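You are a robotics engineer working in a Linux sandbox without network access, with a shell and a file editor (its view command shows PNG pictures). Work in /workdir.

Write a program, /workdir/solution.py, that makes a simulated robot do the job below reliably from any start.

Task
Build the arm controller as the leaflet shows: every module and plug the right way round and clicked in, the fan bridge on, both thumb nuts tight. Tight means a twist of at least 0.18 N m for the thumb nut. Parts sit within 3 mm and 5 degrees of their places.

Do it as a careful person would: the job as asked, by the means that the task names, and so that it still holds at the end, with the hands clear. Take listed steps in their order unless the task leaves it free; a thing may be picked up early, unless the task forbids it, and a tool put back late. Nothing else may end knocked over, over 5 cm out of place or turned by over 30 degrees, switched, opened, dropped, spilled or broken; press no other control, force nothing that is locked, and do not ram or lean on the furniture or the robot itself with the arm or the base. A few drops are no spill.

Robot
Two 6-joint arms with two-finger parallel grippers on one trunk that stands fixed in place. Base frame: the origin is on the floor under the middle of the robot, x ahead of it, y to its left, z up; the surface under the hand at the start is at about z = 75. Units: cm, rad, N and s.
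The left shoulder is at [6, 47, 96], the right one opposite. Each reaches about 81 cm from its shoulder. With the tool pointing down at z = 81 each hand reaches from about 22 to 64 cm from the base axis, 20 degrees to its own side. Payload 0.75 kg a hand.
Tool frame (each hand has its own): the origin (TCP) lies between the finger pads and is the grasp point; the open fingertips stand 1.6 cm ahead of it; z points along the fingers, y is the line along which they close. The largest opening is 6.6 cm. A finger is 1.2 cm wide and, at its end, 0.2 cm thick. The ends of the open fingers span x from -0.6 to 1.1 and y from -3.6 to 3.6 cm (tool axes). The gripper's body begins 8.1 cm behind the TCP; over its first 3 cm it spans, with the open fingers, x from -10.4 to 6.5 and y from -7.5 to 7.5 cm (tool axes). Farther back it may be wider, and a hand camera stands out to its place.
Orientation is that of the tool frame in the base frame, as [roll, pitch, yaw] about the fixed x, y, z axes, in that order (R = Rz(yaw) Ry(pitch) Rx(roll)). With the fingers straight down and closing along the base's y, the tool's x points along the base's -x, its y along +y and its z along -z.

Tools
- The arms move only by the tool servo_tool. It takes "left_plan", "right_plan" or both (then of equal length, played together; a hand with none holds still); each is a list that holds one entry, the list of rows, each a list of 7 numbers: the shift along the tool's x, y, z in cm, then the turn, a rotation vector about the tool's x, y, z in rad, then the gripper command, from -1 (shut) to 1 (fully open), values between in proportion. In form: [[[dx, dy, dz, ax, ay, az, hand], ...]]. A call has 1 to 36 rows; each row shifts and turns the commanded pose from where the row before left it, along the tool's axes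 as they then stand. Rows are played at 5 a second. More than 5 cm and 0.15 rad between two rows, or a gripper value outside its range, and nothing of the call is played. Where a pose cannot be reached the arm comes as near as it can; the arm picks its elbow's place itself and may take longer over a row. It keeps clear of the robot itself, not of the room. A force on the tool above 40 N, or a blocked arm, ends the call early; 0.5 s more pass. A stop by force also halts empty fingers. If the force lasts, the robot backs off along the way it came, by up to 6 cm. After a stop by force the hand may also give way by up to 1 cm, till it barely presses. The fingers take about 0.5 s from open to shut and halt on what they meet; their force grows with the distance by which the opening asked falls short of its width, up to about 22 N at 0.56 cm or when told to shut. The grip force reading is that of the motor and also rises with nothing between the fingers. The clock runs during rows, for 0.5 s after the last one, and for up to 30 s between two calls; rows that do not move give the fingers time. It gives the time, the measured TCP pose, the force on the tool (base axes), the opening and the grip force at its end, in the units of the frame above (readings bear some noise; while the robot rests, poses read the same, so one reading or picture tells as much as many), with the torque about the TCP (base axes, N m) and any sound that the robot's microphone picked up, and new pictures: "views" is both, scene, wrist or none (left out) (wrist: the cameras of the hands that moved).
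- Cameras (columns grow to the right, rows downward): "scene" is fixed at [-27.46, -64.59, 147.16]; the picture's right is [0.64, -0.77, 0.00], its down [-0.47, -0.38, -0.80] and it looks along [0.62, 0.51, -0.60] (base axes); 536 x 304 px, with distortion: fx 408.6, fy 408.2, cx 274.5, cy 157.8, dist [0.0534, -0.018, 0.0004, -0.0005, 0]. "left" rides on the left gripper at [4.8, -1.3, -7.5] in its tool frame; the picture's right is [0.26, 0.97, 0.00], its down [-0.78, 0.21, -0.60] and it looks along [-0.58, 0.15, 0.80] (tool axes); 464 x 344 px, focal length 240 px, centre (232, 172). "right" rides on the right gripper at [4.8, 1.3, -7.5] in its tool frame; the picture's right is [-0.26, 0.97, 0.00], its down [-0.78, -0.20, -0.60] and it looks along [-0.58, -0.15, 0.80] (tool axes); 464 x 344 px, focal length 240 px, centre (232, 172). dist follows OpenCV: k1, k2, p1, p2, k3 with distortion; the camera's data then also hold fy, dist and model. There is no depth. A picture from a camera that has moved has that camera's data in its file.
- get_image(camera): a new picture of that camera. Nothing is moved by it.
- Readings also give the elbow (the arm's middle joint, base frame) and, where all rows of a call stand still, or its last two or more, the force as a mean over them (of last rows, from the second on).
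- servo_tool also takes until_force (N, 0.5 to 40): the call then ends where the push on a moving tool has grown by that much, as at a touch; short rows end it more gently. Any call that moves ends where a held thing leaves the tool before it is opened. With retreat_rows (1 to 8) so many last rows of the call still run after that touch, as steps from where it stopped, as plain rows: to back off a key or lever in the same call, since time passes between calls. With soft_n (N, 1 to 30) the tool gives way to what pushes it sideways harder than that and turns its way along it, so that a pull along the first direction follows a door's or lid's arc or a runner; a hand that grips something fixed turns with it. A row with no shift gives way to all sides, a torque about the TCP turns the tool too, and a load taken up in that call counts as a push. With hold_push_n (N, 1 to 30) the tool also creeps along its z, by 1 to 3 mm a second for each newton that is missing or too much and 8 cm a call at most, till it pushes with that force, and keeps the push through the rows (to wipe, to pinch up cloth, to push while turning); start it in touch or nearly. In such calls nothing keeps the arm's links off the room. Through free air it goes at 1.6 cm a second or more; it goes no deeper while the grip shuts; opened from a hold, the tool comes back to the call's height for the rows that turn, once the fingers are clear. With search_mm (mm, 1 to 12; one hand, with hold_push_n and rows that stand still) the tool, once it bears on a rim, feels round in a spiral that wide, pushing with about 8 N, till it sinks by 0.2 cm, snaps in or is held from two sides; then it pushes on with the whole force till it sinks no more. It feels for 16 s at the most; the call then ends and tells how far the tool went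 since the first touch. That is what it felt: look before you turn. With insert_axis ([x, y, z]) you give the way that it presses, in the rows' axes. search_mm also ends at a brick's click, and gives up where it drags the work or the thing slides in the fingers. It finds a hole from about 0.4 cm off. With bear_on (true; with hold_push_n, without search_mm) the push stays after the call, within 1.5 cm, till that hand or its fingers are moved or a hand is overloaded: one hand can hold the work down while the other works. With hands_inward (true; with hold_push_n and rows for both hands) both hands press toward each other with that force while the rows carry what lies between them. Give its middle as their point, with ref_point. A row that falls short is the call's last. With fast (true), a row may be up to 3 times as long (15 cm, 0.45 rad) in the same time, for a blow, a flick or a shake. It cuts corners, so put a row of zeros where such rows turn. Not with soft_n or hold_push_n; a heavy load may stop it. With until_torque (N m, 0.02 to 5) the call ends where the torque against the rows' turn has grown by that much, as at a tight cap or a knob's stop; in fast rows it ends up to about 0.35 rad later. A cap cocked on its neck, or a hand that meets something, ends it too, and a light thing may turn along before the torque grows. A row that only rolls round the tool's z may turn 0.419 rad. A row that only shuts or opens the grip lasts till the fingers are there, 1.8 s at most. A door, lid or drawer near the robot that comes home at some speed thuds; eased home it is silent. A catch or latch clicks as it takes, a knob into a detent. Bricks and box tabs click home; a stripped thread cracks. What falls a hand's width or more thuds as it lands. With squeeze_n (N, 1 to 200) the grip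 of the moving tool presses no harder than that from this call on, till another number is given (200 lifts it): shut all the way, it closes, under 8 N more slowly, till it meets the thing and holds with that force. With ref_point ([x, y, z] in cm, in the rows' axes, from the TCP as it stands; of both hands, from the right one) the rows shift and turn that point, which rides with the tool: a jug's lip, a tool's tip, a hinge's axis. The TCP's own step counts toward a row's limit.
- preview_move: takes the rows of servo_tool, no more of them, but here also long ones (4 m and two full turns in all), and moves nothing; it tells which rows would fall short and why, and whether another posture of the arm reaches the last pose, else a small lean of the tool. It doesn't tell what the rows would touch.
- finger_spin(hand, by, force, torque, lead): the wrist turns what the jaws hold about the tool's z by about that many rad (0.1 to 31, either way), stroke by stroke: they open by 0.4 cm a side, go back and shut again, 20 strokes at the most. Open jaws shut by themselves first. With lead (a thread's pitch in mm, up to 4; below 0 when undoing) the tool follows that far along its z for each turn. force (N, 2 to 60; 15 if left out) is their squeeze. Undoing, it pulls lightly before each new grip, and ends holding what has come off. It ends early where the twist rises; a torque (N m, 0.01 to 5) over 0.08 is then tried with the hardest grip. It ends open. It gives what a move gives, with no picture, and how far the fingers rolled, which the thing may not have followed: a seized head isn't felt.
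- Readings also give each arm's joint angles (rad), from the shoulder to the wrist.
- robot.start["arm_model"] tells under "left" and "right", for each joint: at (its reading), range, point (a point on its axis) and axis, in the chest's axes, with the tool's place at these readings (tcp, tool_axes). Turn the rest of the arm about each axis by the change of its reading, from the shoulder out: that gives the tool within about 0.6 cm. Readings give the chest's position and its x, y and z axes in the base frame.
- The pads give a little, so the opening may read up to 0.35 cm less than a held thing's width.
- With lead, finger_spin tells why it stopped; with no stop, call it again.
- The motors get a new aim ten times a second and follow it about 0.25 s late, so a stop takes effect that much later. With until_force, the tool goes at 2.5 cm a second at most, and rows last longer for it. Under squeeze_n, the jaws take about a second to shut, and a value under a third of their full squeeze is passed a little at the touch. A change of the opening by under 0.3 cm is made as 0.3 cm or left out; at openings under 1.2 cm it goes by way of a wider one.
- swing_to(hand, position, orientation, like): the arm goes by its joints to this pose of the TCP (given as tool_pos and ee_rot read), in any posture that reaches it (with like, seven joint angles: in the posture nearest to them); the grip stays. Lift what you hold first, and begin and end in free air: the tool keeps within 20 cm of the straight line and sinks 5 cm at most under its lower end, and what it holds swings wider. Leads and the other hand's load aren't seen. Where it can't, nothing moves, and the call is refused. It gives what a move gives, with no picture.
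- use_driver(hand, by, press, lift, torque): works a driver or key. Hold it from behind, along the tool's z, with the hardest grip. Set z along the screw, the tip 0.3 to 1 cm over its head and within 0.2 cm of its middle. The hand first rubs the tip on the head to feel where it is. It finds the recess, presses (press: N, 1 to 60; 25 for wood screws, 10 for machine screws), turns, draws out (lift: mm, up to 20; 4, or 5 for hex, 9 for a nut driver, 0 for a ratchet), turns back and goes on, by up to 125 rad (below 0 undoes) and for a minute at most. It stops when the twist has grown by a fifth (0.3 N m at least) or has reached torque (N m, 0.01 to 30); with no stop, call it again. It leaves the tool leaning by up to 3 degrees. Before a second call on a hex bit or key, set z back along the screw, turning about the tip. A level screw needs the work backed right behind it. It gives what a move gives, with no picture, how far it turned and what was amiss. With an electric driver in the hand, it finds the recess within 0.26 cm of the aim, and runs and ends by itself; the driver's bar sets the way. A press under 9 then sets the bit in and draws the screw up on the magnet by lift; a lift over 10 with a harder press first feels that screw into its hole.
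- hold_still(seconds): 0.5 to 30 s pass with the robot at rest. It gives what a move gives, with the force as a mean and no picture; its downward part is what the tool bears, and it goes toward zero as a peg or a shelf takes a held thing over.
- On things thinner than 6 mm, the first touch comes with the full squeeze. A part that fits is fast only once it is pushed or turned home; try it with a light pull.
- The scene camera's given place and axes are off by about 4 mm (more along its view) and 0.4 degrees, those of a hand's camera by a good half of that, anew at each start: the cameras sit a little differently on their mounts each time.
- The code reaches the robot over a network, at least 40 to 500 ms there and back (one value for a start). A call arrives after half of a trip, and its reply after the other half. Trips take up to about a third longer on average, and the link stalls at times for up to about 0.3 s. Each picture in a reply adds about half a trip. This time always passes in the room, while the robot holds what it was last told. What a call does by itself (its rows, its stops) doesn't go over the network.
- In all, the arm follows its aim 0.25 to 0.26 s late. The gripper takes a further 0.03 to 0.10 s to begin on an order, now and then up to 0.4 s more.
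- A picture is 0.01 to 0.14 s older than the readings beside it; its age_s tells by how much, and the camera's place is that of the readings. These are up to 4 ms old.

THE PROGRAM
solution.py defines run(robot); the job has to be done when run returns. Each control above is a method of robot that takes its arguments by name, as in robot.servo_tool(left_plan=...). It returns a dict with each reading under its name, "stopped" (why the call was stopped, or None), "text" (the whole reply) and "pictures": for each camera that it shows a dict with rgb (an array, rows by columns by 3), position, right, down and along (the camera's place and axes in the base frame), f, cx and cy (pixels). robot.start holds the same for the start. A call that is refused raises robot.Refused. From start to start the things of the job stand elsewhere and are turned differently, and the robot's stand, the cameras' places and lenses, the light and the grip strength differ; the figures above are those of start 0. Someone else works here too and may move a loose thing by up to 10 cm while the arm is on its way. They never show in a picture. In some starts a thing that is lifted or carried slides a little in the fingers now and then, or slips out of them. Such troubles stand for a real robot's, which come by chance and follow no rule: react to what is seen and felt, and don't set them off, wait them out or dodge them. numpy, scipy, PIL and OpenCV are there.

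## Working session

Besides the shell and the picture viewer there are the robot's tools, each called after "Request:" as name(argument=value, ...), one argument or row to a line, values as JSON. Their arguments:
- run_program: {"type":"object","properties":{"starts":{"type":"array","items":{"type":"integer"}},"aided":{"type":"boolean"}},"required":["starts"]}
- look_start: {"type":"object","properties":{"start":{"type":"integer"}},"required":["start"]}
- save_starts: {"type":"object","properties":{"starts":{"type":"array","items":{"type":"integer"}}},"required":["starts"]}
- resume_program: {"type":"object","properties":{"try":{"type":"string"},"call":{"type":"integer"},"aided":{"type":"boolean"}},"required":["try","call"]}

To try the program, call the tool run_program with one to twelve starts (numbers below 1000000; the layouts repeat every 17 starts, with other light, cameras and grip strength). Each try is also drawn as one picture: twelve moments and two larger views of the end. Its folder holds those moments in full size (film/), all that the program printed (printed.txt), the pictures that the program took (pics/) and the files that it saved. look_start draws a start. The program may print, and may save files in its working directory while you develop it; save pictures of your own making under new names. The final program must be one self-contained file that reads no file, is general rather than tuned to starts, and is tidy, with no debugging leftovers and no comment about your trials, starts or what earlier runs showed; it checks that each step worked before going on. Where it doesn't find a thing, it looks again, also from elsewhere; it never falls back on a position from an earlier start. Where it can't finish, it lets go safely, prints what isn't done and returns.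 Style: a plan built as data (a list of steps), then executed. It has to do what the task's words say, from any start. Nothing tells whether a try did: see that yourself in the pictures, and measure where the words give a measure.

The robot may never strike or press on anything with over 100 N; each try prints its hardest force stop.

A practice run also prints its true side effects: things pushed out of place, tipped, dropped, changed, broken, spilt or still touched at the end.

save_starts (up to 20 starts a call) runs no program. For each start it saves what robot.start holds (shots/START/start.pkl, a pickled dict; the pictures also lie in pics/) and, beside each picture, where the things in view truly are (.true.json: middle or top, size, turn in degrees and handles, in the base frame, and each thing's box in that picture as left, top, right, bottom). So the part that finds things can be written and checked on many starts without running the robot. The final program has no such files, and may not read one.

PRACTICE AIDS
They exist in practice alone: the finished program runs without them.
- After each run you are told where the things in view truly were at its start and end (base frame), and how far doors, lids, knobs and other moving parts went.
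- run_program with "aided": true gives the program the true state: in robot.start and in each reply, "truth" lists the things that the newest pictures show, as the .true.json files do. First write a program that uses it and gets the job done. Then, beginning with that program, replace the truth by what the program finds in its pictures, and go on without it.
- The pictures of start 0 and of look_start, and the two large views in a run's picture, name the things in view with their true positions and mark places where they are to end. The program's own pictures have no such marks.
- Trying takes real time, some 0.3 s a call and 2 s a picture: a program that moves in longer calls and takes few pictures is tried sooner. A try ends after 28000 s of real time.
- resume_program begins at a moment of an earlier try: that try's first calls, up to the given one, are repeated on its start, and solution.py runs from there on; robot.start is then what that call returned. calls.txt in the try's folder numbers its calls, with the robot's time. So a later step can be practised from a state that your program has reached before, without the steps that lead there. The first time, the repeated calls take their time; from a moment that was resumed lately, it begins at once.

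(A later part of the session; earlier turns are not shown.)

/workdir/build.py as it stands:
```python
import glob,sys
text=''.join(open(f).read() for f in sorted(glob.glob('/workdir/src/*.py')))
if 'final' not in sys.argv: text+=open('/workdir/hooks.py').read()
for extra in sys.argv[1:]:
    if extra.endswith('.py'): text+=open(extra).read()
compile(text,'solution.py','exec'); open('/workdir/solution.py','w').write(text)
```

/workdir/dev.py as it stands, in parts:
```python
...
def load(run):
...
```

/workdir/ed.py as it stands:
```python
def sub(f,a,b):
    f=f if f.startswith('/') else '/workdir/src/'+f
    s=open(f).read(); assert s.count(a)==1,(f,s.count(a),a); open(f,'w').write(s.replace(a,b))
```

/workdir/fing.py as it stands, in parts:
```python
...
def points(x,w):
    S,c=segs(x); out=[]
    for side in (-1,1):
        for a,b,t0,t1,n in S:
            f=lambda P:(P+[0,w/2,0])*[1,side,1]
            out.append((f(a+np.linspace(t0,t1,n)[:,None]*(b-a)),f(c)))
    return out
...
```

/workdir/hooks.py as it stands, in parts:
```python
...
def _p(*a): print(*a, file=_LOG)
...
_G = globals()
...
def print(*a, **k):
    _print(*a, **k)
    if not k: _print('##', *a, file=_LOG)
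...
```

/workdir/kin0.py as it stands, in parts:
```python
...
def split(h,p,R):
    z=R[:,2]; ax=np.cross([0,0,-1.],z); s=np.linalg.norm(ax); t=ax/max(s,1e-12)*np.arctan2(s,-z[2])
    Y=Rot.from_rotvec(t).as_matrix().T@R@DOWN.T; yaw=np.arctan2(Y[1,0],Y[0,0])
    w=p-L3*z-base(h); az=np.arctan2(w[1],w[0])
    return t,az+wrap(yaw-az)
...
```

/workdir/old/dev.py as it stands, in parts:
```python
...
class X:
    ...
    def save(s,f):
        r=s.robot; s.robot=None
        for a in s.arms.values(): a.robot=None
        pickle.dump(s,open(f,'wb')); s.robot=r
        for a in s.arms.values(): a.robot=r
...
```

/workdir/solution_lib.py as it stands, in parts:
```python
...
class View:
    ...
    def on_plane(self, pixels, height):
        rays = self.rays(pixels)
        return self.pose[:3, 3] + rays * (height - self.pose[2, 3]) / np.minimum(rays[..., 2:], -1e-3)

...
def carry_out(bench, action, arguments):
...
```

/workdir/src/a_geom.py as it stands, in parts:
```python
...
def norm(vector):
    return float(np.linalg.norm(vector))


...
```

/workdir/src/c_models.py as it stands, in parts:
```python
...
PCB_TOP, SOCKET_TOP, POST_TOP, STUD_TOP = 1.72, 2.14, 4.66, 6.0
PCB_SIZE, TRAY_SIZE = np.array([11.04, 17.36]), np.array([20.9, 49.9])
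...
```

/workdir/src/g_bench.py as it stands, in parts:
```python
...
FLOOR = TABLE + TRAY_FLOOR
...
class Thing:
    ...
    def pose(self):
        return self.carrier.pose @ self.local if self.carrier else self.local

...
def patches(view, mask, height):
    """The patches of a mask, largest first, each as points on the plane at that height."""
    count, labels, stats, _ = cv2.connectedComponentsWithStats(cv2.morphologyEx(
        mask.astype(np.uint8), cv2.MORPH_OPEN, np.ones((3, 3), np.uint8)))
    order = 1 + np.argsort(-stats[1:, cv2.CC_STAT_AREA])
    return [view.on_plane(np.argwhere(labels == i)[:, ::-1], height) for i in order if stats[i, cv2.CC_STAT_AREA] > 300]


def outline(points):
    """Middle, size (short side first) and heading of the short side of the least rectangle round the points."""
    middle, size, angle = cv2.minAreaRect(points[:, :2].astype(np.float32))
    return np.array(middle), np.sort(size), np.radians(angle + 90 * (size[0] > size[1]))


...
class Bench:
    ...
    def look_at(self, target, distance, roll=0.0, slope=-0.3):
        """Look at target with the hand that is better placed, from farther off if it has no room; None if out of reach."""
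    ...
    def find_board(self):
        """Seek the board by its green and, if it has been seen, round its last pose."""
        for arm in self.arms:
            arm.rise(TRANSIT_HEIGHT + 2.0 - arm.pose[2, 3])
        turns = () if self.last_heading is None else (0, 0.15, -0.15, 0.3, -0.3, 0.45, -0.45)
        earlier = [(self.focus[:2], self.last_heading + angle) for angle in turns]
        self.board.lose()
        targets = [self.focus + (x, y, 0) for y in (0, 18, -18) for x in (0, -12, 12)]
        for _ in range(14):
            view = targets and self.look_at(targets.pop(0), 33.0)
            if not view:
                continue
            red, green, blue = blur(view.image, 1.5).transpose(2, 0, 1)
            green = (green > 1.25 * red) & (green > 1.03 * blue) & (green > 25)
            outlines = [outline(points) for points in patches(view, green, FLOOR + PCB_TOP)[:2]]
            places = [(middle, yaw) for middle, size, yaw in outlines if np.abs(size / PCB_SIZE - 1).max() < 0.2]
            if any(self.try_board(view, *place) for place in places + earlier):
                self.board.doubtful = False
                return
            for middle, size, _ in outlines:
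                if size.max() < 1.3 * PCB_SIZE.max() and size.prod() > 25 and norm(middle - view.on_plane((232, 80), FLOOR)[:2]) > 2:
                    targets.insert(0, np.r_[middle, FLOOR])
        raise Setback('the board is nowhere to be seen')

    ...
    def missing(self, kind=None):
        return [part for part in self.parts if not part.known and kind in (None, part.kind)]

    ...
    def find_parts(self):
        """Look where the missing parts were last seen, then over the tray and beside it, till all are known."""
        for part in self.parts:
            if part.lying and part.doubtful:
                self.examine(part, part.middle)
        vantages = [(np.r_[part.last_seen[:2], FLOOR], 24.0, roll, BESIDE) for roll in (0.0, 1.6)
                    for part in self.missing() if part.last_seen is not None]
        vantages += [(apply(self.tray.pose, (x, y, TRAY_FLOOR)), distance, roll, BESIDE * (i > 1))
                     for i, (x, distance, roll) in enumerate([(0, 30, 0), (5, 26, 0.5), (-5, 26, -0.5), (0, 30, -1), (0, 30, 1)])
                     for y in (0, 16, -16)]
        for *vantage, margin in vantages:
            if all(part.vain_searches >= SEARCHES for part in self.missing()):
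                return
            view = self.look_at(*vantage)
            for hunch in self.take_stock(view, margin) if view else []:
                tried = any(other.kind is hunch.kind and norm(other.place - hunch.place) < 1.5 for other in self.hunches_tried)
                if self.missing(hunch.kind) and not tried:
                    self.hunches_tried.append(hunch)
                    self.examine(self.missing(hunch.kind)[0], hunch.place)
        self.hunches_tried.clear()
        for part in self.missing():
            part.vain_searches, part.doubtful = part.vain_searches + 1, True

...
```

View /workdir/runs/041_start374/film.png

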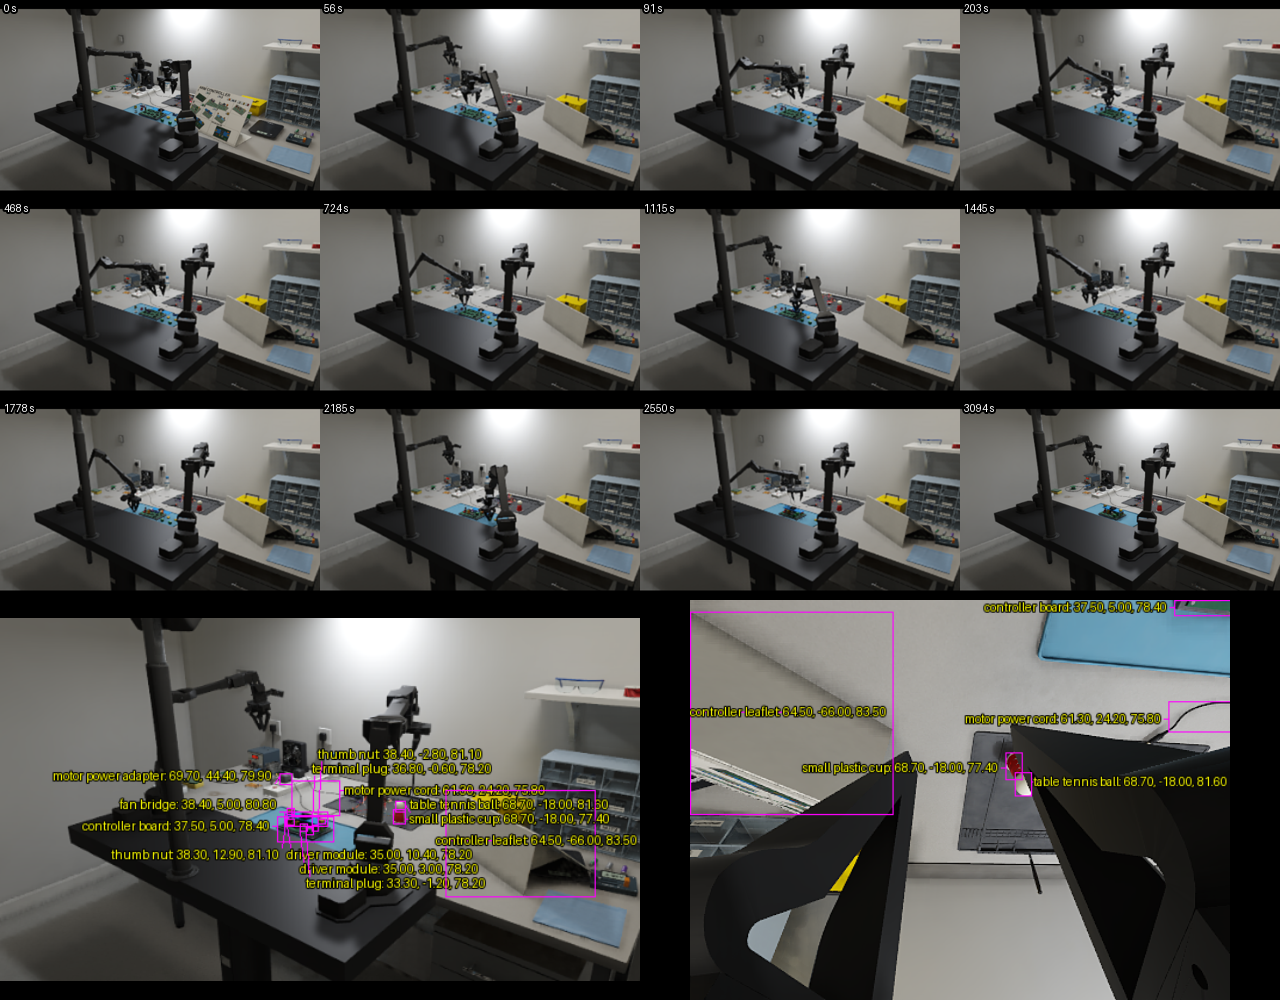

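```bash
cd /workdir && ls runs/041_start374 runs/041_start374/film; grep -n "^      !" runs/041_start374/log.txt | cut -c1-200 | grep -v "snap\|click" | head -40; head -c 600 runs/041_start374/calls.txt
```

```text
runs/041_start374:
calls.txt
film
film.png
log.pkl
log.txt
pics
printed.txt
solution.py

runs/041_start374/film:
00_0s.png
01_56s.png
02_91s.png
03_203s.png
04_468s.png
05_724s.png
06_1115s.png
07_1445s.png
08_1778s.png
09_2185s.png
10_2550s.png
11_3094s.png
176:      ! 156 ['left hand out of reach, approached as far as the arm can: row 1 (row 1: joint 2 at its end (1 is at the shoulder); short by 0.4 cm and 0.0 rad)'] F [-7.4  5.5  1.4] T 0.02
177:      ! 159 ['left hand out of reach, approached as far as the arm can: row 1 (row 1: joint 2 at its end (1 is at the shoulder); short by 0.3 cm and 0.0 rad)'] F [-5.4  3.9  1.6] T -0.02
178:      ! 163 ['left hand out of reach, approached as far as the arm can: row 1 (row 1: joint 2 at its end (1 is at the shoulder); short by 0.3 cm and 0.0 rad)'] F [ 3.  -2.9  0.2] T 0.03
179:      ! 166 ['left hand out of reach, approached as far as the arm can: row 1 (row 1: joint 2 at its end (1 is at the shoulder); short by 0.3 cm and 0.0 rad)'] F [-7.3  5.   1.9] T -0.06
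683:      ! 1482 ['stopped in row 5 (left hand): the torque grew by the amount asked; the commanded pose is now the measured one'] F [-0.3  0.8 -0.5] T -0.18
755:      ! 1640 ['stopped in row 12 (right hand): the torque grew by the amount asked; the commanded pose is now the measured one'] F [0.9 2.  0. ] T -0.28
1 2.7 s servo_tool
2 5.3 s servo_tool
3 7.8 s servo_tool
4 7.9 s get_image
5 15.3 s servo_tool
6 15.4 s get_image
7 18.3 s servo_tool
8 18.4 s get_image
9 20.9 s servo_tool
10 21.0 s get_image
11 23.3 s servo_tool
12 23.4 s get_image
13 26.3 s servo_tool
14 26.4 s get_image
15 30.3 s servo_tool
16 30.4 s get_image
17 32.2 s servo_tool
18 32.4 s get_image
19 34.2 s servo_tool
20 34.3 s get_image
21 36.0 s servo_tool
22 36.1 s get_image
23 37.6 s servo_tool
24 37.7 s get_image
25 40.6 s servo_tool
26 40.7 s get_image
27 42.4 s servo_tool
28 42.4 s get_image
29 48.3 s servo_tool
30 48.4 s get_ima
```

```bash
cd /workdir && head -54 runs/041_start374/log.txt | cut -c1-170; sed -n 1,45p runs/041_start374/calls.txt | tr '\n' ';'; cat src/e_kin.py; python3 - <<'E'
import pickle,numpy as np
np.set_printoptions(precision=1,suppress=True,linewidth=200)
V=pickle.load(open('runs/041_start374/log.pkl','rb'))
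for i,v in enumerate(V[:24]):
    T=v['tool']; print(i,v['arm'],T[:3,3],'z',T[:3,2].round(2),'x',T[:3,0].round(2), 'tray',None if v['things'][0][1] is None else v['things'][0][1][:2,3])
E
```

```text
== look_over_kit () t 0
  look 1 right board 0.31 [ 0.8  0.4  5.2  0.3 -0.   0.4] sd [2.1 2.8 1.5]
  look 1 right board 0.53 [-19.8  -6.8   4.9  -1.5   3.6  -0.9] sd [1.9 2.2 1.2]
  look 1 right board 0.53 [-19.8  -6.8   4.9  -1.5   3.6  -0.9] sd [1.9 2.2 1.2]
  look 1 right board 0.53 [-19.8  -6.8   4.9  -1.5   3.6  -0.9] sd [1.9 2.2 1.2]
  look 1 right board 0.00 [0. 0. 0. 0. 0. 0.] sd [97.4 74.  15.9]
  look 1 right board 0.00 [0. 0. 0. 0. 0. 0.] sd [97.4 74.  15.9]
  look 1 right board 0.00 [0. 0. 0. 0. 0. 0.] sd [97.4 74.  15.9]
  look 1 right board 0.00 [0. 0. 0. 0. 0. 0.] sd [97.4 74.  15.9]
  look 14 right board 0.21 [-40.2  -3.3  16.2   0.6   2.   -4.6] sd [2.4 3.7 1.7]
  look 14 right board 0.76 [-21.4  -9.6   7.6  -2.    3.8   0. ] sd [1.3 1.9 0.8]
  look 14 right board 0.76 [-21.4  -9.6   7.6  -2.    3.8   0. ] sd [1.3 1.9 0.8]
  look 14 right board 0.76 [-21.4  -9.6   7.6  -2.    3.8   0. ] sd [1.3 1.9 0.8]
  look 14 right board 0.73 [-1.5  0.3 -1.3 -0.4  0.1  0. ] sd [0.8 1.1 0.5]
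  look 15 right board 0.70 [ 0.  -2.5 -4.9 -0.9 -0.1  0.2] sd [0.3 0.3 0.2]
  look 16 right board 0.68 [-1.3 -1.4 -0.  -0.2  0.3 -0.1] sd [0.4 0.4 0.2]
  look 17 right board 0.74 [-0.1 -0.  -0.2 -0.1  0.  -0. ] sd [0.5 0.7 0.4]
  look 18 left board 0.74 [ 4.4  2.1  0.3  0.7  1.7 -1.3] sd [1.1 1.1 0.5]
  look 19 left board 0.66 [-0.4  0.8 -1.4  0.2  0.2  0.1] sd [0.4 0.4 0.2]
  look 20 left board 0.71 [-0.1 -0.5 -1.2 -0.1  0.2  0.1] sd [0.3 0.3 0.2]
  look 21 left board 0.84 [ 1.3 -0.3 -0.4  0.1  0.1  0. ] sd [0.7 0.5 0.7]
  look 22 left board 0.64 [-0.4 -0.8 -1.   0.  -0.1  0. ] sd [0.7 0.5 0.8]
      identify yellow driver 0.88 [40.54 26.   75.4 ]
      identify fan bridge 0.85 [46.38  4.72 75.4 ]
      identify red driver 0.46 [38.91 18.35 75.4 ]
      identify terminal plug 0.93 [ 32.38 -14.83  75.4 ]
      identify terminal plug 0.92 [32.27 -8.21 75.4 ]
      identify white driver 0.73 [32.08 17.95 75.4 ]
      identify regulator 0.70 [46.63 -8.44 75.4 ]
      identify regulator 0.28 [31.02 12.15 75.4 ]
    found regulator [  97.  -140.3    0.     0.     0.    -1.3]
    found yellow driver [ 24.7 207.5  -0.    0.   -0.   -3.3]
    found white driver [-41.  136.7   0.   -0.    0.   -0.1]
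    found terminal plug [ -47.5 -205.3    0.     0.     0.     2.3]
    found terminal plug [ -47.3 -135.3    0.     0.    -0.     1.1]
    found fan bridge [105.3  -0.    0.    0.    0.   -0.4]
    hunches [('red driver', 0.46, [39.2, 18.4, 76.5])]
      identify red driver 0.39 [40.09 18.49 75.4 ]
      identify processor 0.73 [46.94 22.76 75.4 ]
      identify terminal plug 0.34 [31.2  11.86 75.4 ]
    found processor [ 88.6 180.4   0.   -0.   -0.    0.4]
    hunches [('red driver', 0.39, [39.3, 18.5, 76.5])]
      identify relay 0.89 [ 48.01 -16.37  75.4 ]
      identify thumb nut 0.81 [39.95 -8.56 75.4 ]
      identify thumb nut 0.87 [ 39.85 -15.47  75.4 ]
      identify terminal plug 0.27 [30.93  6.29 75.4 ]
      identify regulator 0.24 [31.46 -8.54 75.4 ]
    found relay [  99.9 -210.4   -0.    -0.    -0.    -1.6]
    found thumb nut [  25.4 -134.5    0.     0.    -0.    -1.3]
    found thumb nut [  25.2 -204.8    0.    -0.    -0.     1. ]
  look 23 left board 0.73 [-0.3  0.3  0.2  0.1  0.   0. ] sd [0.5 0.5 0.3]
      identify red driver 0.92 [40.35 18.7  75.4 ]
    found red driver [ 23.7 135.2  -0.    0.   -0.   -1.1]
== plug_in ('processor', 'processor') t 123
1 2.7 s servo_tool;2 5.3 s servo_tool;3 7.8 s servo_tool;4 7.9 s get_image;5 15.3 s servo_tool;6 15.4 s get_image;7 18.3 s servo_tool;8 18.4 s get_image;9 20.9 s servo_tool;10 21.0 s get_image;11 23.3 s servo_tool;12 23.4 s get_image;13 26.3 s servo_tool;14 26.4 s get_image;15 30.3 s servo_tool;16 30.4 s get_image;17 32.2 s servo_tool;18 32.4 s get_image;19 34.2 s servo_tool;20 34.3 s get_image;21 36.0 s servo_tool;22 36.1 s get_image;23 37.6 s servo_tool;24 37.7 s get_image;25 40.6 s servo_tool;26 40.7 s get_image;27 42.4 s servo_tool;28 42.4 s get_image;29 48.3 s servo_tool;30 48.4 s get_image;31 51.4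 s servo_tool;32 51.5 s get_image;33 55.6 s servo_tool;34 55.7 s get_image;35 60.6 s servo_tool;36 60.7 s get_image;37 64.4 s servo_tool;38 64.5 s get_image;39 67.6 s servo_tool;40 70.4 s servo_tool;41 73.0 s servo_tool;42 75.6 s servo_tool;43 75.7 s get_image;44 79.1 s servo_tool;45 79.2 s get_image;

# ---------------------------------------------------------------- arm geometry

SHOULDER = {'left': np.array([6.0, 47.0, 96.0]), 'right': np.array([6.0, -47.0, 96.0])}
UPPER_ARM, FOREARM, HAND, ELBOW_SET = np.hypot(30.0, 6.0), 30.0, 19.97, np.arctan2(6.0, 30.0)
LOWEST_ANGLES = np.array([-2.9, -1.7, 0.5, -1.5, 0.3, -2.9])
HIGHEST_ANGLES = np.array([2.9, 1.19, 2.8, 1.5, 2.1, 2.9])
PARKING_ANGLES = {'left': (-0.35, 0.1, 1.3, 0, 1.6, 0), 'right': (0.35, 0.1, 1.3, 0, 1.6, 0)}
JOINT_STIFFNESS = np.array([43.0, 265.0, 227.0, 10.0, 37.0, 10.0])         # N m per rad
POINTING_DOWN = turn(y=np.pi)


def about_y(angle):
    c, s = np.cos(angle), np.sin(angle)
    return np.array([[c, 0, s], [0, 1, 0], [-s, 0, c]])


def about_z(angle):
    c, s = np.cos(angle), np.sin(angle)
    return np.array([[c, -s, 0], [s, c, 0], [0, 0, 1]])


def tool_pose(hand, q):
    upper, fore = q[1] + ELBOW_SET, q[1] + q[2]
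    wrist = [UPPER_ARM * np.sin(upper) + FOREARM * np.sin(fore), 0, UPPER_ARM * np.cos(upper) + FOREARM * np.cos(fore)]
    axes = about_z(q[0]) @ about_y(fore) @ about_z(q[3]) @ about_y(q[4]) @ about_z(q[5])
    return frame(SHOULDER[hand] + about_z(q[0]) @ wrist + HAND * axes[:, 2], axes)


def joint_angles(hand, pose):
    """The six angles for a tool pose; beyond its reach, the arm is stretched toward it."""
    x, y, z = pose[:3, 3] - HAND * pose[:3, 2] - SHOULDER[hand]
    cosine = (x * x + y * y + z * z - UPPER_ARM ** 2 - FOREARM ** 2) / (2 * UPPER_ARM * FOREARM)
    bend, waist = np.arccos(np.clip(cosine, -1, 1)), np.arctan2(y, x)
    upper = np.arctan2(np.hypot(x, y), z) - np.arctan2(FOREARM * np.sin(bend), UPPER_ARM + FOREARM * np.cos(bend))
    m = (about_z(waist) @ about_y(upper + bend)).T @ pose[:3, :3]
    return np.array([waist, upper - ELBOW_SET, bend + ELBOW_SET, np.arctan2(m[1, 2], m[0, 2]),
                     np.arccos(np.clip(m[2, 2], -1, 1)), np.arctan2(m[2, 1], -m[2, 0])])


def path(hand, start, goal, stride, straight=True):
    """Poses from start to goal, close enough for rows of servo_tool; the tool turns as the joints lead it."""
    q0, q1 = joint_angles(hand, start), joint_angles(hand, goal)
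    count = 1
    while True:
        poses = [tool_pose(hand, q) for q in np.linspace(q0, q1, count + 1)]
        if straight:
            poses = [frame(point, pose[:3, :3]) for point, pose in zip(np.linspace(start[:3, 3], goal[:3, 3], count + 1), poses)]
        rows = rows_along(poses)
        excess = max(np.linalg.norm(rows[:, :3], axis=1).max() / stride, np.linalg.norm(rows[:, 3:], axis=1).max() / 0.14)
        if excess <= 1:
            return poses
        count = int(count * excess) + 1


def rows_along(poses):
    return np.array([to_vector(inverse(a) @ b) for a, b in zip(poses, poses[1:])])
0 right [26.6  1.  99.1] z [ 0.  0. -1.] x [-1. -0. -0.] tray None
1 right [ 60.8 -56.6  97. ] z [ 0.2 -0.  -1. ] x [-1.  -0.  -0.2] tray None
2 right [ 55.1 -80.   94.5] z [ 0.3 -0.2 -0.9] x [-0.9 -0.  -0.3] tray None
3 right [ 55.  -62.9  96.6] z [ 0.1 -0.  -1. ] x [-1.  -0.  -0.1] tray None
4 right [ 50.7 -49.1  99.1] z [ 0. -0. -1.] x [-1. -0. -0.] tray None
5 right [ 67.6 -38.5  95. ] z [ 0.5  0.1 -0.9] x [-0.9  0.  -0.5] tray None
6 right [ 47.9 -69.4  98.5] z [ 0.  0. -1.] x [-1.  0. -0.] tray None
7 right [ 50.7 -75.2  99.1] z [ 0.  0. -1.] x [-1.  0. -0.] tray None
8 right [ 47.7 -69.3  97.9] z [-0.  0. -1.] x [-1. -0.  0.] tray None
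9 right [ 48.6 -74.1  99.4] z [ 0.1 -0.1 -1. ] x [-1.  -0.  -0.1] tray None
10 right [ 49.9 -72.7  99.1] z [ 0. -0. -1.] x [-1. -0. -0.] tray None
11 right [ 64.1 -54.2  94.6] z [ 0.4 -0.1 -0.9] x [-0.9 -0.  -0.4] tray None
12 right [ 62.3 -53.   97.6] z [ 0.2 -0.  -1. ] x [-1.  -0.  -0.2] tray None
13 right [26.6  3.3 97.4] z [ 0.1  0.2 -1. ] x [-1.  -0.  -0.1] tray None
14 right [30.7  2.5 95.5] z [ 0.1  0.2 -1. ] x [-1.   0.  -0.1] tray None
15 right [35.1  2.4 87.8] z [ 0.1  0.1 -1. ] x [-0.5 -0.9 -0.1] tray None
16 right [36.5  5.1 88.9] z [ 0.1  0.2 -1. ] x [-0.5  0.9  0.1] tray None
17 right [30.2  2.4 93.9] z [ 0.1  0.1 -1. ] x [-1.   0.  -0.1] tray None
18 left [33.   3.3 96.4] z [ 0.  0. -1.] x [-1.  0. -0.] tray None
19 left [37.1  2.1 88.7] z [-0.  0. -1.] x [-0.5 -0.9 -0. ] tray None
20 left [35.9  6.9 87.6] z [-0.  0. -1.] x [-0.5  0.9  0. ] tray None
21 left [33.4 20.4 96.5] z [ 0. -0. -1.] x [-1. -0. -0.] tray None
22 left [29.2 -7.9 95.5] z [ 0.1 -0.3 -1. ] x [-1.  -0.  -0.1] tray [40.7  5.1]
23 left [35.6  3.5 94.7] z [-0.  0. -1.] x [-1. -0.  0.] tray [40.7  5.1]
```

```bash
cd /workdir && export OMP_NUM_THREADS=1 && python3 - <<'E'
import glob,re,pickle,numpy as np
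np.set_printoptions(precision=1,suppress=True,linewidth=200)
rows=[]
for run in sorted(glob.glob('runs/03[2-9]*')+glob.glob('runs/04*')):
    try: L=open(run+'/log.txt').read().split('\n')
    except OSError: continue
    if not L[0].startswith('== look_over'): continue
    looks=[(int(l.split()[1]),l.split()[2],float(l.split()[4])) for l in L[:40] if l.startswith('  look')]
    first=[x for x in looks if x[0]==1]
    rows.append((run[5:],looks[0][0],looks[0][1],max([x[2] for x in looks if x[0]==looks[0][0]][:4])))
print(len(rows)); print([r for r in rows if r[1]!=1]); print(sorted(r[3] for r in rows))
import json
for s in list(range(17))+[200,201,202,203,204,205,206,207,208,209,210,211,212,213,214,215,216]:
    st=pickle.load(open(f'shots/{s}/start.pkl','rb'))
    th={}
    for f in glob.glob(f'shots/{s}/pics/*.true.json'):
        for t in json.load(open(f))['things']: th[t['name']]=t
    l,r=np.array(st['left_tool_pos']),np.array(st['right_tool_pos'])
    print(s,s%17,'L',l,'R',r,'focus',((l+r)/2)[:2],'board',th['controller board']['centre'][:2], th.get('controller leaflet',{}).get('centre'),th.get('controller leaflet',{}).get('size'))
E
cat t32.py | head -40; grep -n "def locate" -A42 src/d_vision.py
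```

```text
65
[('036_start46', 2, 'right', 0.82)]
[0.53, 0.7, 0.75, 0.76, 0.76, 0.76, 0.77, 0.79, 0.79, 0.79, 0.79, 0.79, 0.79, 0.79, 0.79, 0.79, 0.79, 0.8, 0.8, 0.8, 0.8, 0.8, 0.8, 0.8, 0.8, 0.8, 0.81, 0.81, 0.81, 0.82, 0.82, 0.82, 0.82, 0.82, 0.82, 0.82, 0.82, 0.82, 0.82, 0.83, 0.83, 0.83, 0.83, 0.83, 0.83, 0.83, 0.83, 0.83, 0.83, 0.84, 0.84, 0.84, 0.84, 0.84, 0.84, 0.84, 0.85, 0.85, 0.85, 0.85, 0.85, 0.85, 0.86, 0.86, 0.86]
0 0 L [39.4 13.5 96.9] R [ 33.4 -10.9  99.9] focus [36.4  1.3] board [37.7, 5.0] None None
1 1 L [ 36.1  21.  101.9] R [ 28.   -6.9 104.6] focus [32.   7.1] board [42.7, 10.0] None None
2 2 L [ 31.2  16.7 108.6] R [ 33.  -12.3 102.6] focus [32.1  2.2] board [37.7, 5.0] [42.1, -44.3, 88.3] [42.0, 19.3, 26.5]
3 3 L [ 27.1  10.1 108.5] R [ 37.2 -19.  101.7] focus [32.1 -4.4] board [32.7, 5.0] [43.9, -44.9, 88.3] [42.0, 19.3, 26.5]
4 4 L [ 37.4  18.6 100.4] R [34.4 -7.2 99.4] focus [35.9  5.7] board [42.7, 10.0] [50.2, -40.6, 88.3] [42.0, 19.3, 26.5]
5 5 L [ 35.   22.7 107.7] R [34.6 -6.2 96.8] focus [34.8  8.3] board [27.7, 10.0] None None
6 6 L [ 37.   38.9 106.8] R [28.7  2.4 96.7] focus [32.9 20.7] board [32.7, 20.0] [39.5, -29.5, 88.3] [42.0, 19.3, 26.5]
7 7 L [ 33.7  24.7 109.2] R [ 34.8  -5.8 100.3] focus [34.2  9.5] board [32.7, 15.0] [43.4, -34.2, 88.3] [42.0, 19.3, 26.5]
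8 8 L [ 30.4  18.2 107.3] R [ 27.4  -9.1 108.6] focus [28.9  4.5] board [37.7, 10.0] [45.5, -40.5, 88.3] [42.0, 19.3, 26.5]
9 9 L [ 34.6  23.5 106.7] R [ 34.   -9.2 101.8] focus [34.3  7.2] board [32.7, 10.0] [43.4, -39.2, 88.3] [42.0, 19.3, 26.5]
10 10 L [ 39.8  37.5 105. ] R [35.2 -2.1 99.8] focus [37.5 17.7] board [32.7, 20.0] [43.5, -29.2, 88.3] [42.0, 19.3, 26.5]
11 11 L [37.3 24.8 99.7] R [ 33.2 -11.9 102.5] focus [35.2  6.4] board [37.7, 10.0] [48.5, -39.2, 88.3] [42.0, 19.3, 26.5]
12 12 L [37.9 17.4 99.8] R [ 33.9  -9.8 102.9] focus [35.9  3.8] board [42.7, 5.0] None None
13 13 L [ 33.9  24.4 109.6] R [ 28.5  -4.1 104.7] focus [31.2 10.1] board [32.7, 10.0] None None
14 14 L [ 35.4  41.1 101.3] R [35.2  1.2 96.7] focus [35.3 21.2] board [32.7, 20.0] [43.4, -29.2, 88.3] [42.0, 19.3, 26.5]
15 15 L [ 39.7  28.4 103. ] R [27.4 -8.7 96.9] focus [33.6  9.8] board [37.7, 10.0] [48.4, -39.2, 88.3] [42.0, 19.3, 26.5]
16 16 L [ 32.2  14.5 105.5] R [ 32.7 -13.2 102.4] focus [32.4  0.7] board [42.7, 5.0] [53.4, -44.2, 88.3] [42.0, 19.3, 26.5]
200 13 L [ 35.6  21.8 106.9] R [ 28.4  -4.8 103.8] focus [32.   8.5] board [32.7, 10.0] None None
201 14 L [33.8 45.2 99.8] R [35.1 -2.1 96.7] focus [34.4 21.6] board [32.7, 20.0] [43.4, -29.2, 88.3] [42.0, 19.3, 26.5]
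202 15 L [ 29.3  19.7 110. ] R [ 34.2  -8.3 100.1] focus [31.8  5.7] board [37.7, 10.0] [48.4, -39.2, 88.3] [42.0, 19.3, 26.5]
203 16 L [ 32.7  13.5 105.6] R [ 32.8 -13.  102.5] focus [32.7  0.2] board [42.7, 5.0] [53.5, -44.2, 88.3] [42.0, 19.3, 26.5]
204 0 L [ 31.9  15.1 101.1] R [ 25.8 -12.9 109.7] focus [28.9  1.1] board [37.7, 5.0] None None
205 1 L [ 30.8  17.4 108.9] R [ 34.6  -6.3 100.8] focus [32.7  5.5] board [42.7, 10.0] [50.0, -41.8, 88.3] [42.0, 19.3, 26.5]
206 2 L [ 32.1  14.6 102.7] R [ 32.9 -12.7 103.3] focus [32.5  1. ] board [37.7, 5.0] [42.1, -44.3, 88.3] [42.0, 19.3, 26.5]
207 3 L [ 30.6  17.7 106.9] R [ 33.2 -12.  105.5] focus [31.9  2.9] board [32.7, 5.0] [43.9, -44.9, 88.3] [42.0, 19.3, 26.5]
208 4 L [ 36.4  25.8 100.6] R [ 33.5 -11.  104.5] focus [34.9  7.4] board [42.7, 10.0] [50.1, -40.6, 88.3] [42.0, 19.3, 26.5]
209 5 L [ 38.9  23.8 105. ] R [ 28.3  -5.6 106.4] focus [33.6  9.1] board [27.7, 10.0] None None
210 6 L [ 30.   35.5 102.7] R [28.7  1.7 96.7] focus [29.4 18.6] board [32.7, 20.0] [39.5, -29.5, 88.3] [42.0, 19.3, 26.5]
211 7 L [ 36.6  32.8 105.9] R [35.2 -0.5 96.7] focus [35.9 16.1] board [32.7, 15.0] None None
212 8 L [ 31.5  16.  104.3] R [ 27.4  -9.2 106.3] focus [29.4  3.4] board [37.7, 10.0] [45.5, -40.6, 88.3] [42.0, 19.3, 26.5]
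213 9 L [ 38.1  29.  107.5] R [ 33.4 -11.1 102.2] focus [35.7  8.9] board [32.7, 10.0] [43.4, -39.2, 88.3] [42.0, 19.3, 26.5]
214 10 L [ 28.8  33.8 107.5] R [28.7  2.5 96.8] focus [28.7 18.1] board [32.7, 20.0] [43.5, -29.2, 88.3] [42.0, 19.3, 26.5]
215 11 L [ 35.2  22.4 102.5] R [ 27.9  -7.4 105.4] focus [31.5  7.5] board [37.7, 10.0] None None
216 12 L [ 27.2   9.7 107.6] R [ 32.9 -12.7 100.7] focus [30.1 -1.5] board [42.7, 5.0] [53.5, -44.2, 88.3] [42.0, 19.3, 26.5]
from ov import *
import time
kind=next(k for k in KIT if k.name=='fan bridge')
for looks in ((75,76,80),(76,78,81)):
    scenes=[(V[i],[b for b in bodies(V[i]) if b.shape is not kind.shape]) for i in looks]
    m=oddest_point(scenes,np.r_[45.0,10.5,FLOOR]+lattice((-3,-3,0),(3,3,6.5),.25)); print('oddest',m)
    t=time.time(); s=settle(scenes,kind,(m[0],m[1],np.clip(FLOOR,m[2]-1.5,m[2]-.4)))
    print('%.2f'%s.score,apply(s.pose,kind.shape.middle),s.pose[:3,2],slant(s.pose),time.time()-t)
234:def locate(view, others, movers, origin, doubt, scales=(2.0, 1.2, 0.7, 0.7)):
235-    return align(view, others, movers, origin, doubt, search(view, others, movers, origin, doubt)[0], scales)
236-
237-
238-def tint(colours):
239-    """The mean hue of some colours, as a point whose distance from grey is their saturation."""
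240-    red, green, blue = colours.T
241-    return (np.stack([red - green, (red + green) / 2 - blue]) / (colours.mean(1) + 10)).mean(1)
242-
243-
244-def appraise(view, others, body):
245-    """The share of a body that is in plain sight, and how far its tint is from what glare could make of the usual one."""
246-    window = view.window([body], 2)
247-    if window is None:
248-        return 0.0, 0.0
249-    drawing = Drawing(view, others + [body], window, 1)
250-    own = drawing.mask([body])
251-    whole = cv2.contourArea(cv2.convexHull(view.project(apply(body.pose, body.shape.points)).astype(np.float32)))
252-    inner = ~grow(~own, 1)
253-    if inner.sum() < 10:
254-        return 0.0, 0.0
255-    seen, usual = tint(view.crop(window)[inner]), tint(drawing.paint(drawing.shades)[inner])
256-    return own.sum() / whole, norm(seen - usual * np.clip(seen @ usual / (usual @ usual + 1e-6), 0.35, 1.3))
257-
258-
259-def oddness(view, bodies, window=None):
260-    """How much each pixel differs from the drawing, in hue more than in brightness; and that drawing."""
261-    window = window or (np.zeros(2, int), view.size)
262-    drawing, image = Drawing(view, bodies, window, 1), view.crop(window)
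263-    model = blur(drawing.paint(drawing.best_shades(image, SOFTNESS, 50.0)), SOFTNESS)
264-    gap = (np.sqrt(image + 8) - np.sqrt(np.maximum(model, 0) + 8)) * ~grow(~drawing.known, 3)[..., None]
265-    gap -= 0.6 * gap.mean(2, keepdims=True)
266-    return np.linalg.norm(blur(gap, 1.0), axis=2), drawing
267-
268-
269-def explained(view, others, body):
270-    """The share of the oddness at a body's place that goes when it is drawn there."""
271-    window = view.window([body], 16)
272-    if window is None:
273-        return 0.0
274-    before, (after, drawing) = oddness(view, others, window)[0], oddness(view, others + [body], window)
275-    own = drawing.mask([body])
276-    return max(float(1 - (after[own].sum() + 1) / (before[own].sum() + 1)), -0.2)
```

```bash
cd /workdir && ls runs/041_start374/pics | head -8; python3 - <<'E'
from PIL import Image
import glob
fs=sorted(glob.glob('runs/041_start374/pics/*right.png'))
print(fs[:3],fs[13:15])
ims=[Image.open(f) for f in (fs[0],fs[1],fs[13],fs[14])]
W=Image.new('RGB',(928,688))
for i,im in enumerate(ims): W.paste(im,(464*(i%2),344*(i//2)))
W.save('v/a.png')
E
```

```text
000_left.json
000_left.png
000_right.json
000_right.png
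000_scene.json
000_scene.png
005_right.json
005_right.png
['runs/041_start374/pics/000_right.png', 'runs/041_start374/pics/005_right.png', 'runs/041_start374/pics/008_right.png'] ['runs/041_start374/pics/034_right.png', 'runs/041_start374/pics/037_right.png']
```

```bash
cd /workdir && export OMP_NUM_THREADS=1 && cat ov.py | head -30; grep -n "^def search" -A75 src/d_vision.py | head -90
```

```text
# ov.py run look name[,name] ... : overlays of looks round a thing
from dev import *
from mont import mont
import sys,glob
run=glob.glob(f'/workdir/runs/{sys.argv[1]}*')[0].split('/')[-1]
V=load(run); SH={k.name:k.shape for k in KIT}; SH['board']=board_shape(); SH['tray']=tray_shape()
def bodies(v): return [Body(SH[n],p) for n,p in v.d['things'] if p is not None]+[Body(FINGERS[s],v.d['tool']@shift(y=s*v.d['w']/2)) for s in (-1,1)]
if __name__=='__main__':
    ims=[];lab=[]; mode=sys.argv[2]; z=int(sys.argv[3])
    for a in sys.argv[4:]:
        v=V[int(a)]
        w=None if mode=='full' else (np.array([150,100]),np.array([330,270])) if mode=='hand' else tuple(np.array(list(map(int,mode.split(',')))).reshape(2,2))
        ims+= [overlay(v,[],w,z),overlay(v,bodies(v),w,z)]; lab+=[a,a]
    mont(ims,2 if mode=='full' else 4,'v/a.png',1,lab)
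219:def search(view, others, movers, origin, doubt):
220-    """The likeliest motion among those that only shift the movers in the picture, and how well they then match."""
221-    window = view.window(movers, 0)
222-    if window is None:
223-        return np.zeros(6), 0.0
224-    middle = view.on_plane(np.mean(window, 0), apply(movers[0].pose, movers[0].shape.middle)[2])
225-    flow = view.flow(origin, np.zeros(6), apply(inverse(origin), middle))
226-    scatter = flow @ doubt @ flow.T + np.eye(2)
227-    reach = int(min(3 * np.sqrt(np.linalg.eigvalsh(scatter)[1]), 90))
228-    shifts = np.mgrid[-reach:reach + 1, -reach:reach + 1][::-1].reshape(2, -1)
229-    scores = matches(view, others, movers, reach).ravel()
230-    best = np.argmax(scores - 0.01 * (shifts * np.linalg.solve(scatter, shifts)).sum(0))
231-    return doubt @ flow.T @ np.linalg.solve(scatter, shifts[:, best]), float(scores[best])
232-
233-
234-def locate(view, others, movers, origin, doubt, scales=(2.0, 1.2, 0.7, 0.7)):
235-    return align(view, others, movers, origin, doubt, search(view, others, movers, origin, doubt)[0], scales)
236-
237-
238-def tint(colours):
239-    """The mean hue of some colours, as a point whose distance from grey is their saturation."""
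240-    red, green, blue = colours.T
241-    return (np.stack([red - green, (red + green) / 2 - blue]) / (colours.mean(1) + 10)).mean(1)
242-
243-
244-def appraise(view, others, body):
245-    """The share of a body that is in plain sight, and how far its tint is from what glare could make of the usual one."""
246-    window = view.window([body], 2)
247-    if window is None:
248-        return 0.0, 0.0
249-    drawing = Drawing(view, others + [body], window, 1)
250-    own = drawing.mask([body])
251-    whole = cv2.contourArea(cv2.convexHull(view.project(apply(body.pose, body.shape.points)).astype(np.float32)))
252-    inner = ~grow(~own, 1)
253-    if inner.sum() < 10:
254-        return 0.0, 0.0
255-    seen, usual = tint(view.crop(window)[inner]), tint(drawing.paint(drawing.shades)[inner])
256-    return own.sum() / whole, norm(seen - usual * np.clip(seen @ usual / (usual @ usual + 1e-6), 0.35, 1.3))
257-
258-
259-def oddness(view, bodies, window=None):
260-    """How much each pixel differs from the drawing, in hue more than in brightness; and that drawing."""
261-    window = window or (np.zeros(2, int), view.size)
262-    drawing, image = Drawing(view, bodies, window, 1), view.crop(window)
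263-    model = blur(drawing.paint(drawing.best_shades(image, SOFTNESS, 50.0)), SOFTNESS)
264-    gap = (np.sqrt(image + 8) - np.sqrt(np.maximum(model, 0) + 8)) * ~grow(~drawing.known, 3)[..., None]
265-    gap -= 0.6 * gap.mean(2, keepdims=True)
266-    return np.linalg.norm(blur(gap, 1.0), axis=2), drawing
267-
268-
269-def explained(view, others, body):
270-    """The share of the oddness at a body's place that goes when it is drawn there."""
271-    window = view.window([body], 16)
272-    if window is None:
273-        return 0.0
274-    before, (after, drawing) = oddness(view, others, window)[0], oddness(view, others + [body], window)
275-    own = drawing.mask([body])
276-    return max(float(1 - (after[own].sum() + 1) / (before[own].sum() + 1)), -0.2)
277-
278-
279-def oddest_point(scenes, points):
280-    """That one of some points which looks oddest in all these pairs of a view and the known things in it."""
281-    oddities = 0.0
282-    for view, bodies in scenes:
283-        width = 0.6 * view.focal / norm(points.mean(0) - view.pose[:3, 3])
284-        oddities += np.log(sample(blur(np.minimum(oddness(view, bodies)[0], 4), width), view.project(points)) + 0.3)
285-    return points[np.argmax(oddities / len(scenes) - 0.01 * ((points - points.mean(0))[:, :2] ** 2).sum(1))]
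286-
287-
288-def odd_spots(view, bodies):
289-    """The pixels round which the picture differs most from the drawing, the oddest first."""
290-    odd, drawing = oddness(view, bodies)
291-    odd = blur(odd, 4.0) * ~grow(~drawing.known, 3)
292-    rows, columns = np.nonzero((odd >= cv2.dilate(odd, np.ones((15, 15), np.uint8))) & (odd > 1.5))
293-    return np.c_[columns, rows][np.argsort(-odd[rows, columns])]
294-
```

View /workdir/v/a.png

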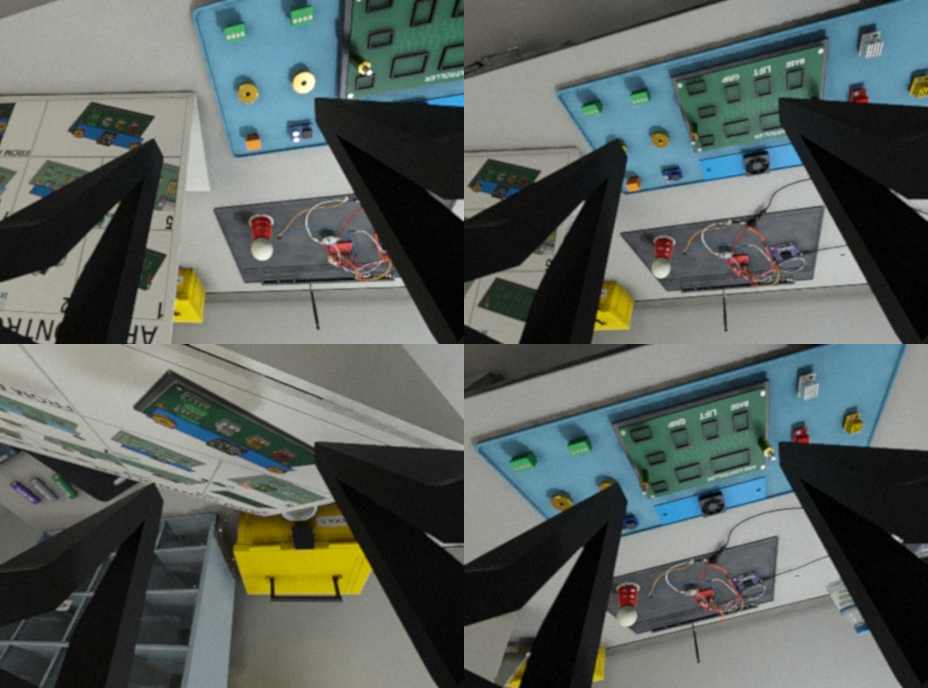

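```bash
cd /workdir && export OMP_NUM_THREADS=1 && head -20 src/a_geom.py && python3 - <<'E'
from ed import sub
sub('g_bench.py','''        """Seek the board by its green and, if it has been seen, round its last pose."""''','''        """Seek the board by its green and, if it has been seen, round its last pose.

        The hand stays near the focus: farther off stands the leaflet, with pictures of the board on it.
        """''')
sub('g_bench.py','''        targets = [self.focus + (x, y, 0) for y in (0, 18, -18) for x in (0, -12, 12)]
        for _ in range(14):
            view = targets and self.look_at(targets.pop(0), 33.0)
            if not view:
                continue
''','''        steps = [(x, y) for y in (0, 6, -6) for x in (0, -12, 12)]
        for roll in (0.0, 0.3, -0.3) * 4:
            view = steps and self.look_at(self.focus + (*steps.pop(0), 0), 33.0, roll)
            if not view:
                continue
''')
sub('g_bench.py','''            outlines = [outline(points) for points in patches(view, green, FLOOR + PCB_TOP)[:2]]
''','''            outlines = [outline(points) for points in patches(view, green, FLOOR + PCB_TOP)
                        if norm((points.mean(0) - self.focus)[:2]) < 25][:2]
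''')
sub('g_bench.py','''            for middle, size, _ in outlines:
                if size.max() < 1.3 * PCB_SIZE.max() and size.prod() > 25 and norm(middle - view.on_plane((232, 80), FLOOR)[:2]) > 2:
                    targets.insert(0, np.r_[middle, FLOOR])
''','''            for middle, size, _ in outlines[:1]:
                if size.max() < 1.3 * PCB_SIZE.max() and size.prod() > 25:
                    steps.insert(0, np.clip(middle - self.focus[:2], (-12, -6), (12, 6)))
''')
sub('g_bench.py','''                tried = any(other.kind is hunch.kind and norm(other.place - hunch.place) < 1.5 for other in self.hunches_tried)
''','''                tried = any(other.kind is hunch.kind and norm(other.place - hunch.place) < 1.5 and other.score > hunch.score - 0.15
                            for other in self.hunches_tried)
''')
E
cat > x7_survey.py <<'E'

# ---- development only: the survey alone; on odd starts the first looks are made to fail
_try = Bench.try_board
def experiment(robot):
    bench = Bench(robot)
    n = 0 if abs(robot.start['left_tool_pos'][0] - %s) < 0.02 else 1
    if n:
        _patches = patches
        _G['patches'] = lambda v, m, h: [] if len(_V) < 7 else _patches(v, m, h)
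        Bench.try_board = lambda b, *a: len(_V) > 8 and _try(b, *a)
    carry_out(bench, look_over_kit, ())
    print('missing', [p.name for p in bench.missing()])
    for v in _V: _p(v['arm'], v['tool'][:3, 3])
    carry_out(bench, draw_back, ())
    return True
E
python3 - <<'E'
import json
j=json.load(open('/workdir/runs/041_start374/pics/000_left.json')); print({k:v for k,v in j.items() if k in('position',)})
E
sed -i 's/n = 0 if abs(robot.start\[.left_tool_pos.\]\[0\] - %s) < 0.02 else 1/n = np.linalg.norm(np.array(robot.start["pictures"]["left"]["position"]) - POS374) > 0.05/' x7_survey.py
python3 - <<'E'
import json
j=json.load(open('/workdir/runs/041_start374/pics/000_left.json'))
open('/workdir/x7_survey.py','a').write('POS374 = %s\n'%j['position'])
E
cat x7_survey.py; python3 build.py x7_survey.py; sed -n '/def find_board/,/def try_board/p' src/g_bench.py
```

```text
from collections import deque, namedtuple
from itertools import islice
from operator import attrgetter

import cv2
import numpy as np
from scipy import sparse
from scipy.linalg import block_diag
from scipy.spatial.transform import Rotation


# ---------------------------------------------------------------- poses (4 x 4, cm)

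def frame(position=(0, 0, 0), axes=None):
    pose = np.eye(4)
    pose[:3, 3] = position
    if axes is not None:
        pose[:3, :3] = axes
    return pose

{'position': [28.27, 11.1, 109.24]}

# ---- development only: the survey alone; on odd starts the first looks are made to fail
_try = Bench.try_board
def experiment(robot):
    bench = Bench(robot)
    n = np.linalg.norm(np.array(robot.start["pictures"]["left"]["position"]) - POS374) > 0.05
    if n:
        _patches = patches
        _G['patches'] = lambda v, m, h: [] if len(_V) < 7 else _patches(v, m, h)
        Bench.try_board = lambda b, *a: len(_V) > 8 and _try(b, *a)
    carry_out(bench, look_over_kit, ())
    print('missing', [p.name for p in bench.missing()])
    for v in _V: _p(v['arm'], v['tool'][:3, 3])
    carry_out(bench, draw_back, ())
    return True
POS374 = [28.27, 11.1, 109.24]
    def find_board(self):
        """Seek the board by its green and, if it has been seen, round its last pose.

        The hand stays near the focus: farther off stands the leaflet, with pictures of the board on it.
        """
        for arm in self.arms:
            arm.rise(TRANSIT_HEIGHT + 2.0 - arm.pose[2, 3])
        turns = () if self.last_heading is None else (0, 0.15, -0.15, 0.3, -0.3, 0.45, -0.45)
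        earlier = [(self.focus[:2], self.last_heading + angle) for angle in turns]
        self.board.lose()
        steps = [(x, y) for y in (0, 6, -6) for x in (0, -12, 12)]
        for roll in (0.0, 0.3, -0.3) * 4:
            view = steps and self.look_at(self.focus + (*steps.pop(0), 0), 33.0, roll)
            if not view:
                continue
            red, green, blue = blur(view.image, 1.5).transpose(2, 0, 1)
            green = (green > 1.25 * red) & (green > 1.03 * blue) & (green > 25)
            outlines = [outline(points) for points in patches(view, green, FLOOR + PCB_TOP)
                        if norm((points.mean(0) - self.focus)[:2]) < 25][:2]
            places = [(middle, yaw) for middle, size, yaw in outlines if np.abs(size / PCB_SIZE - 1).max() < 0.2]
            if any(self.try_board(view, *place) for place in places + earlier):
                self.board.doubtful = False
                return
            for middle, size, _ in outlines[:1]:
                if size.max() < 1.3 * PCB_SIZE.max() and size.prod() > 25:
                    steps.insert(0, np.clip(middle - self.focus[:2], (-12, -6), (12, 6)))
        raise Setback('the board is nowhere to be seen')

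    def try_board(self, view, middle, yaw):
```

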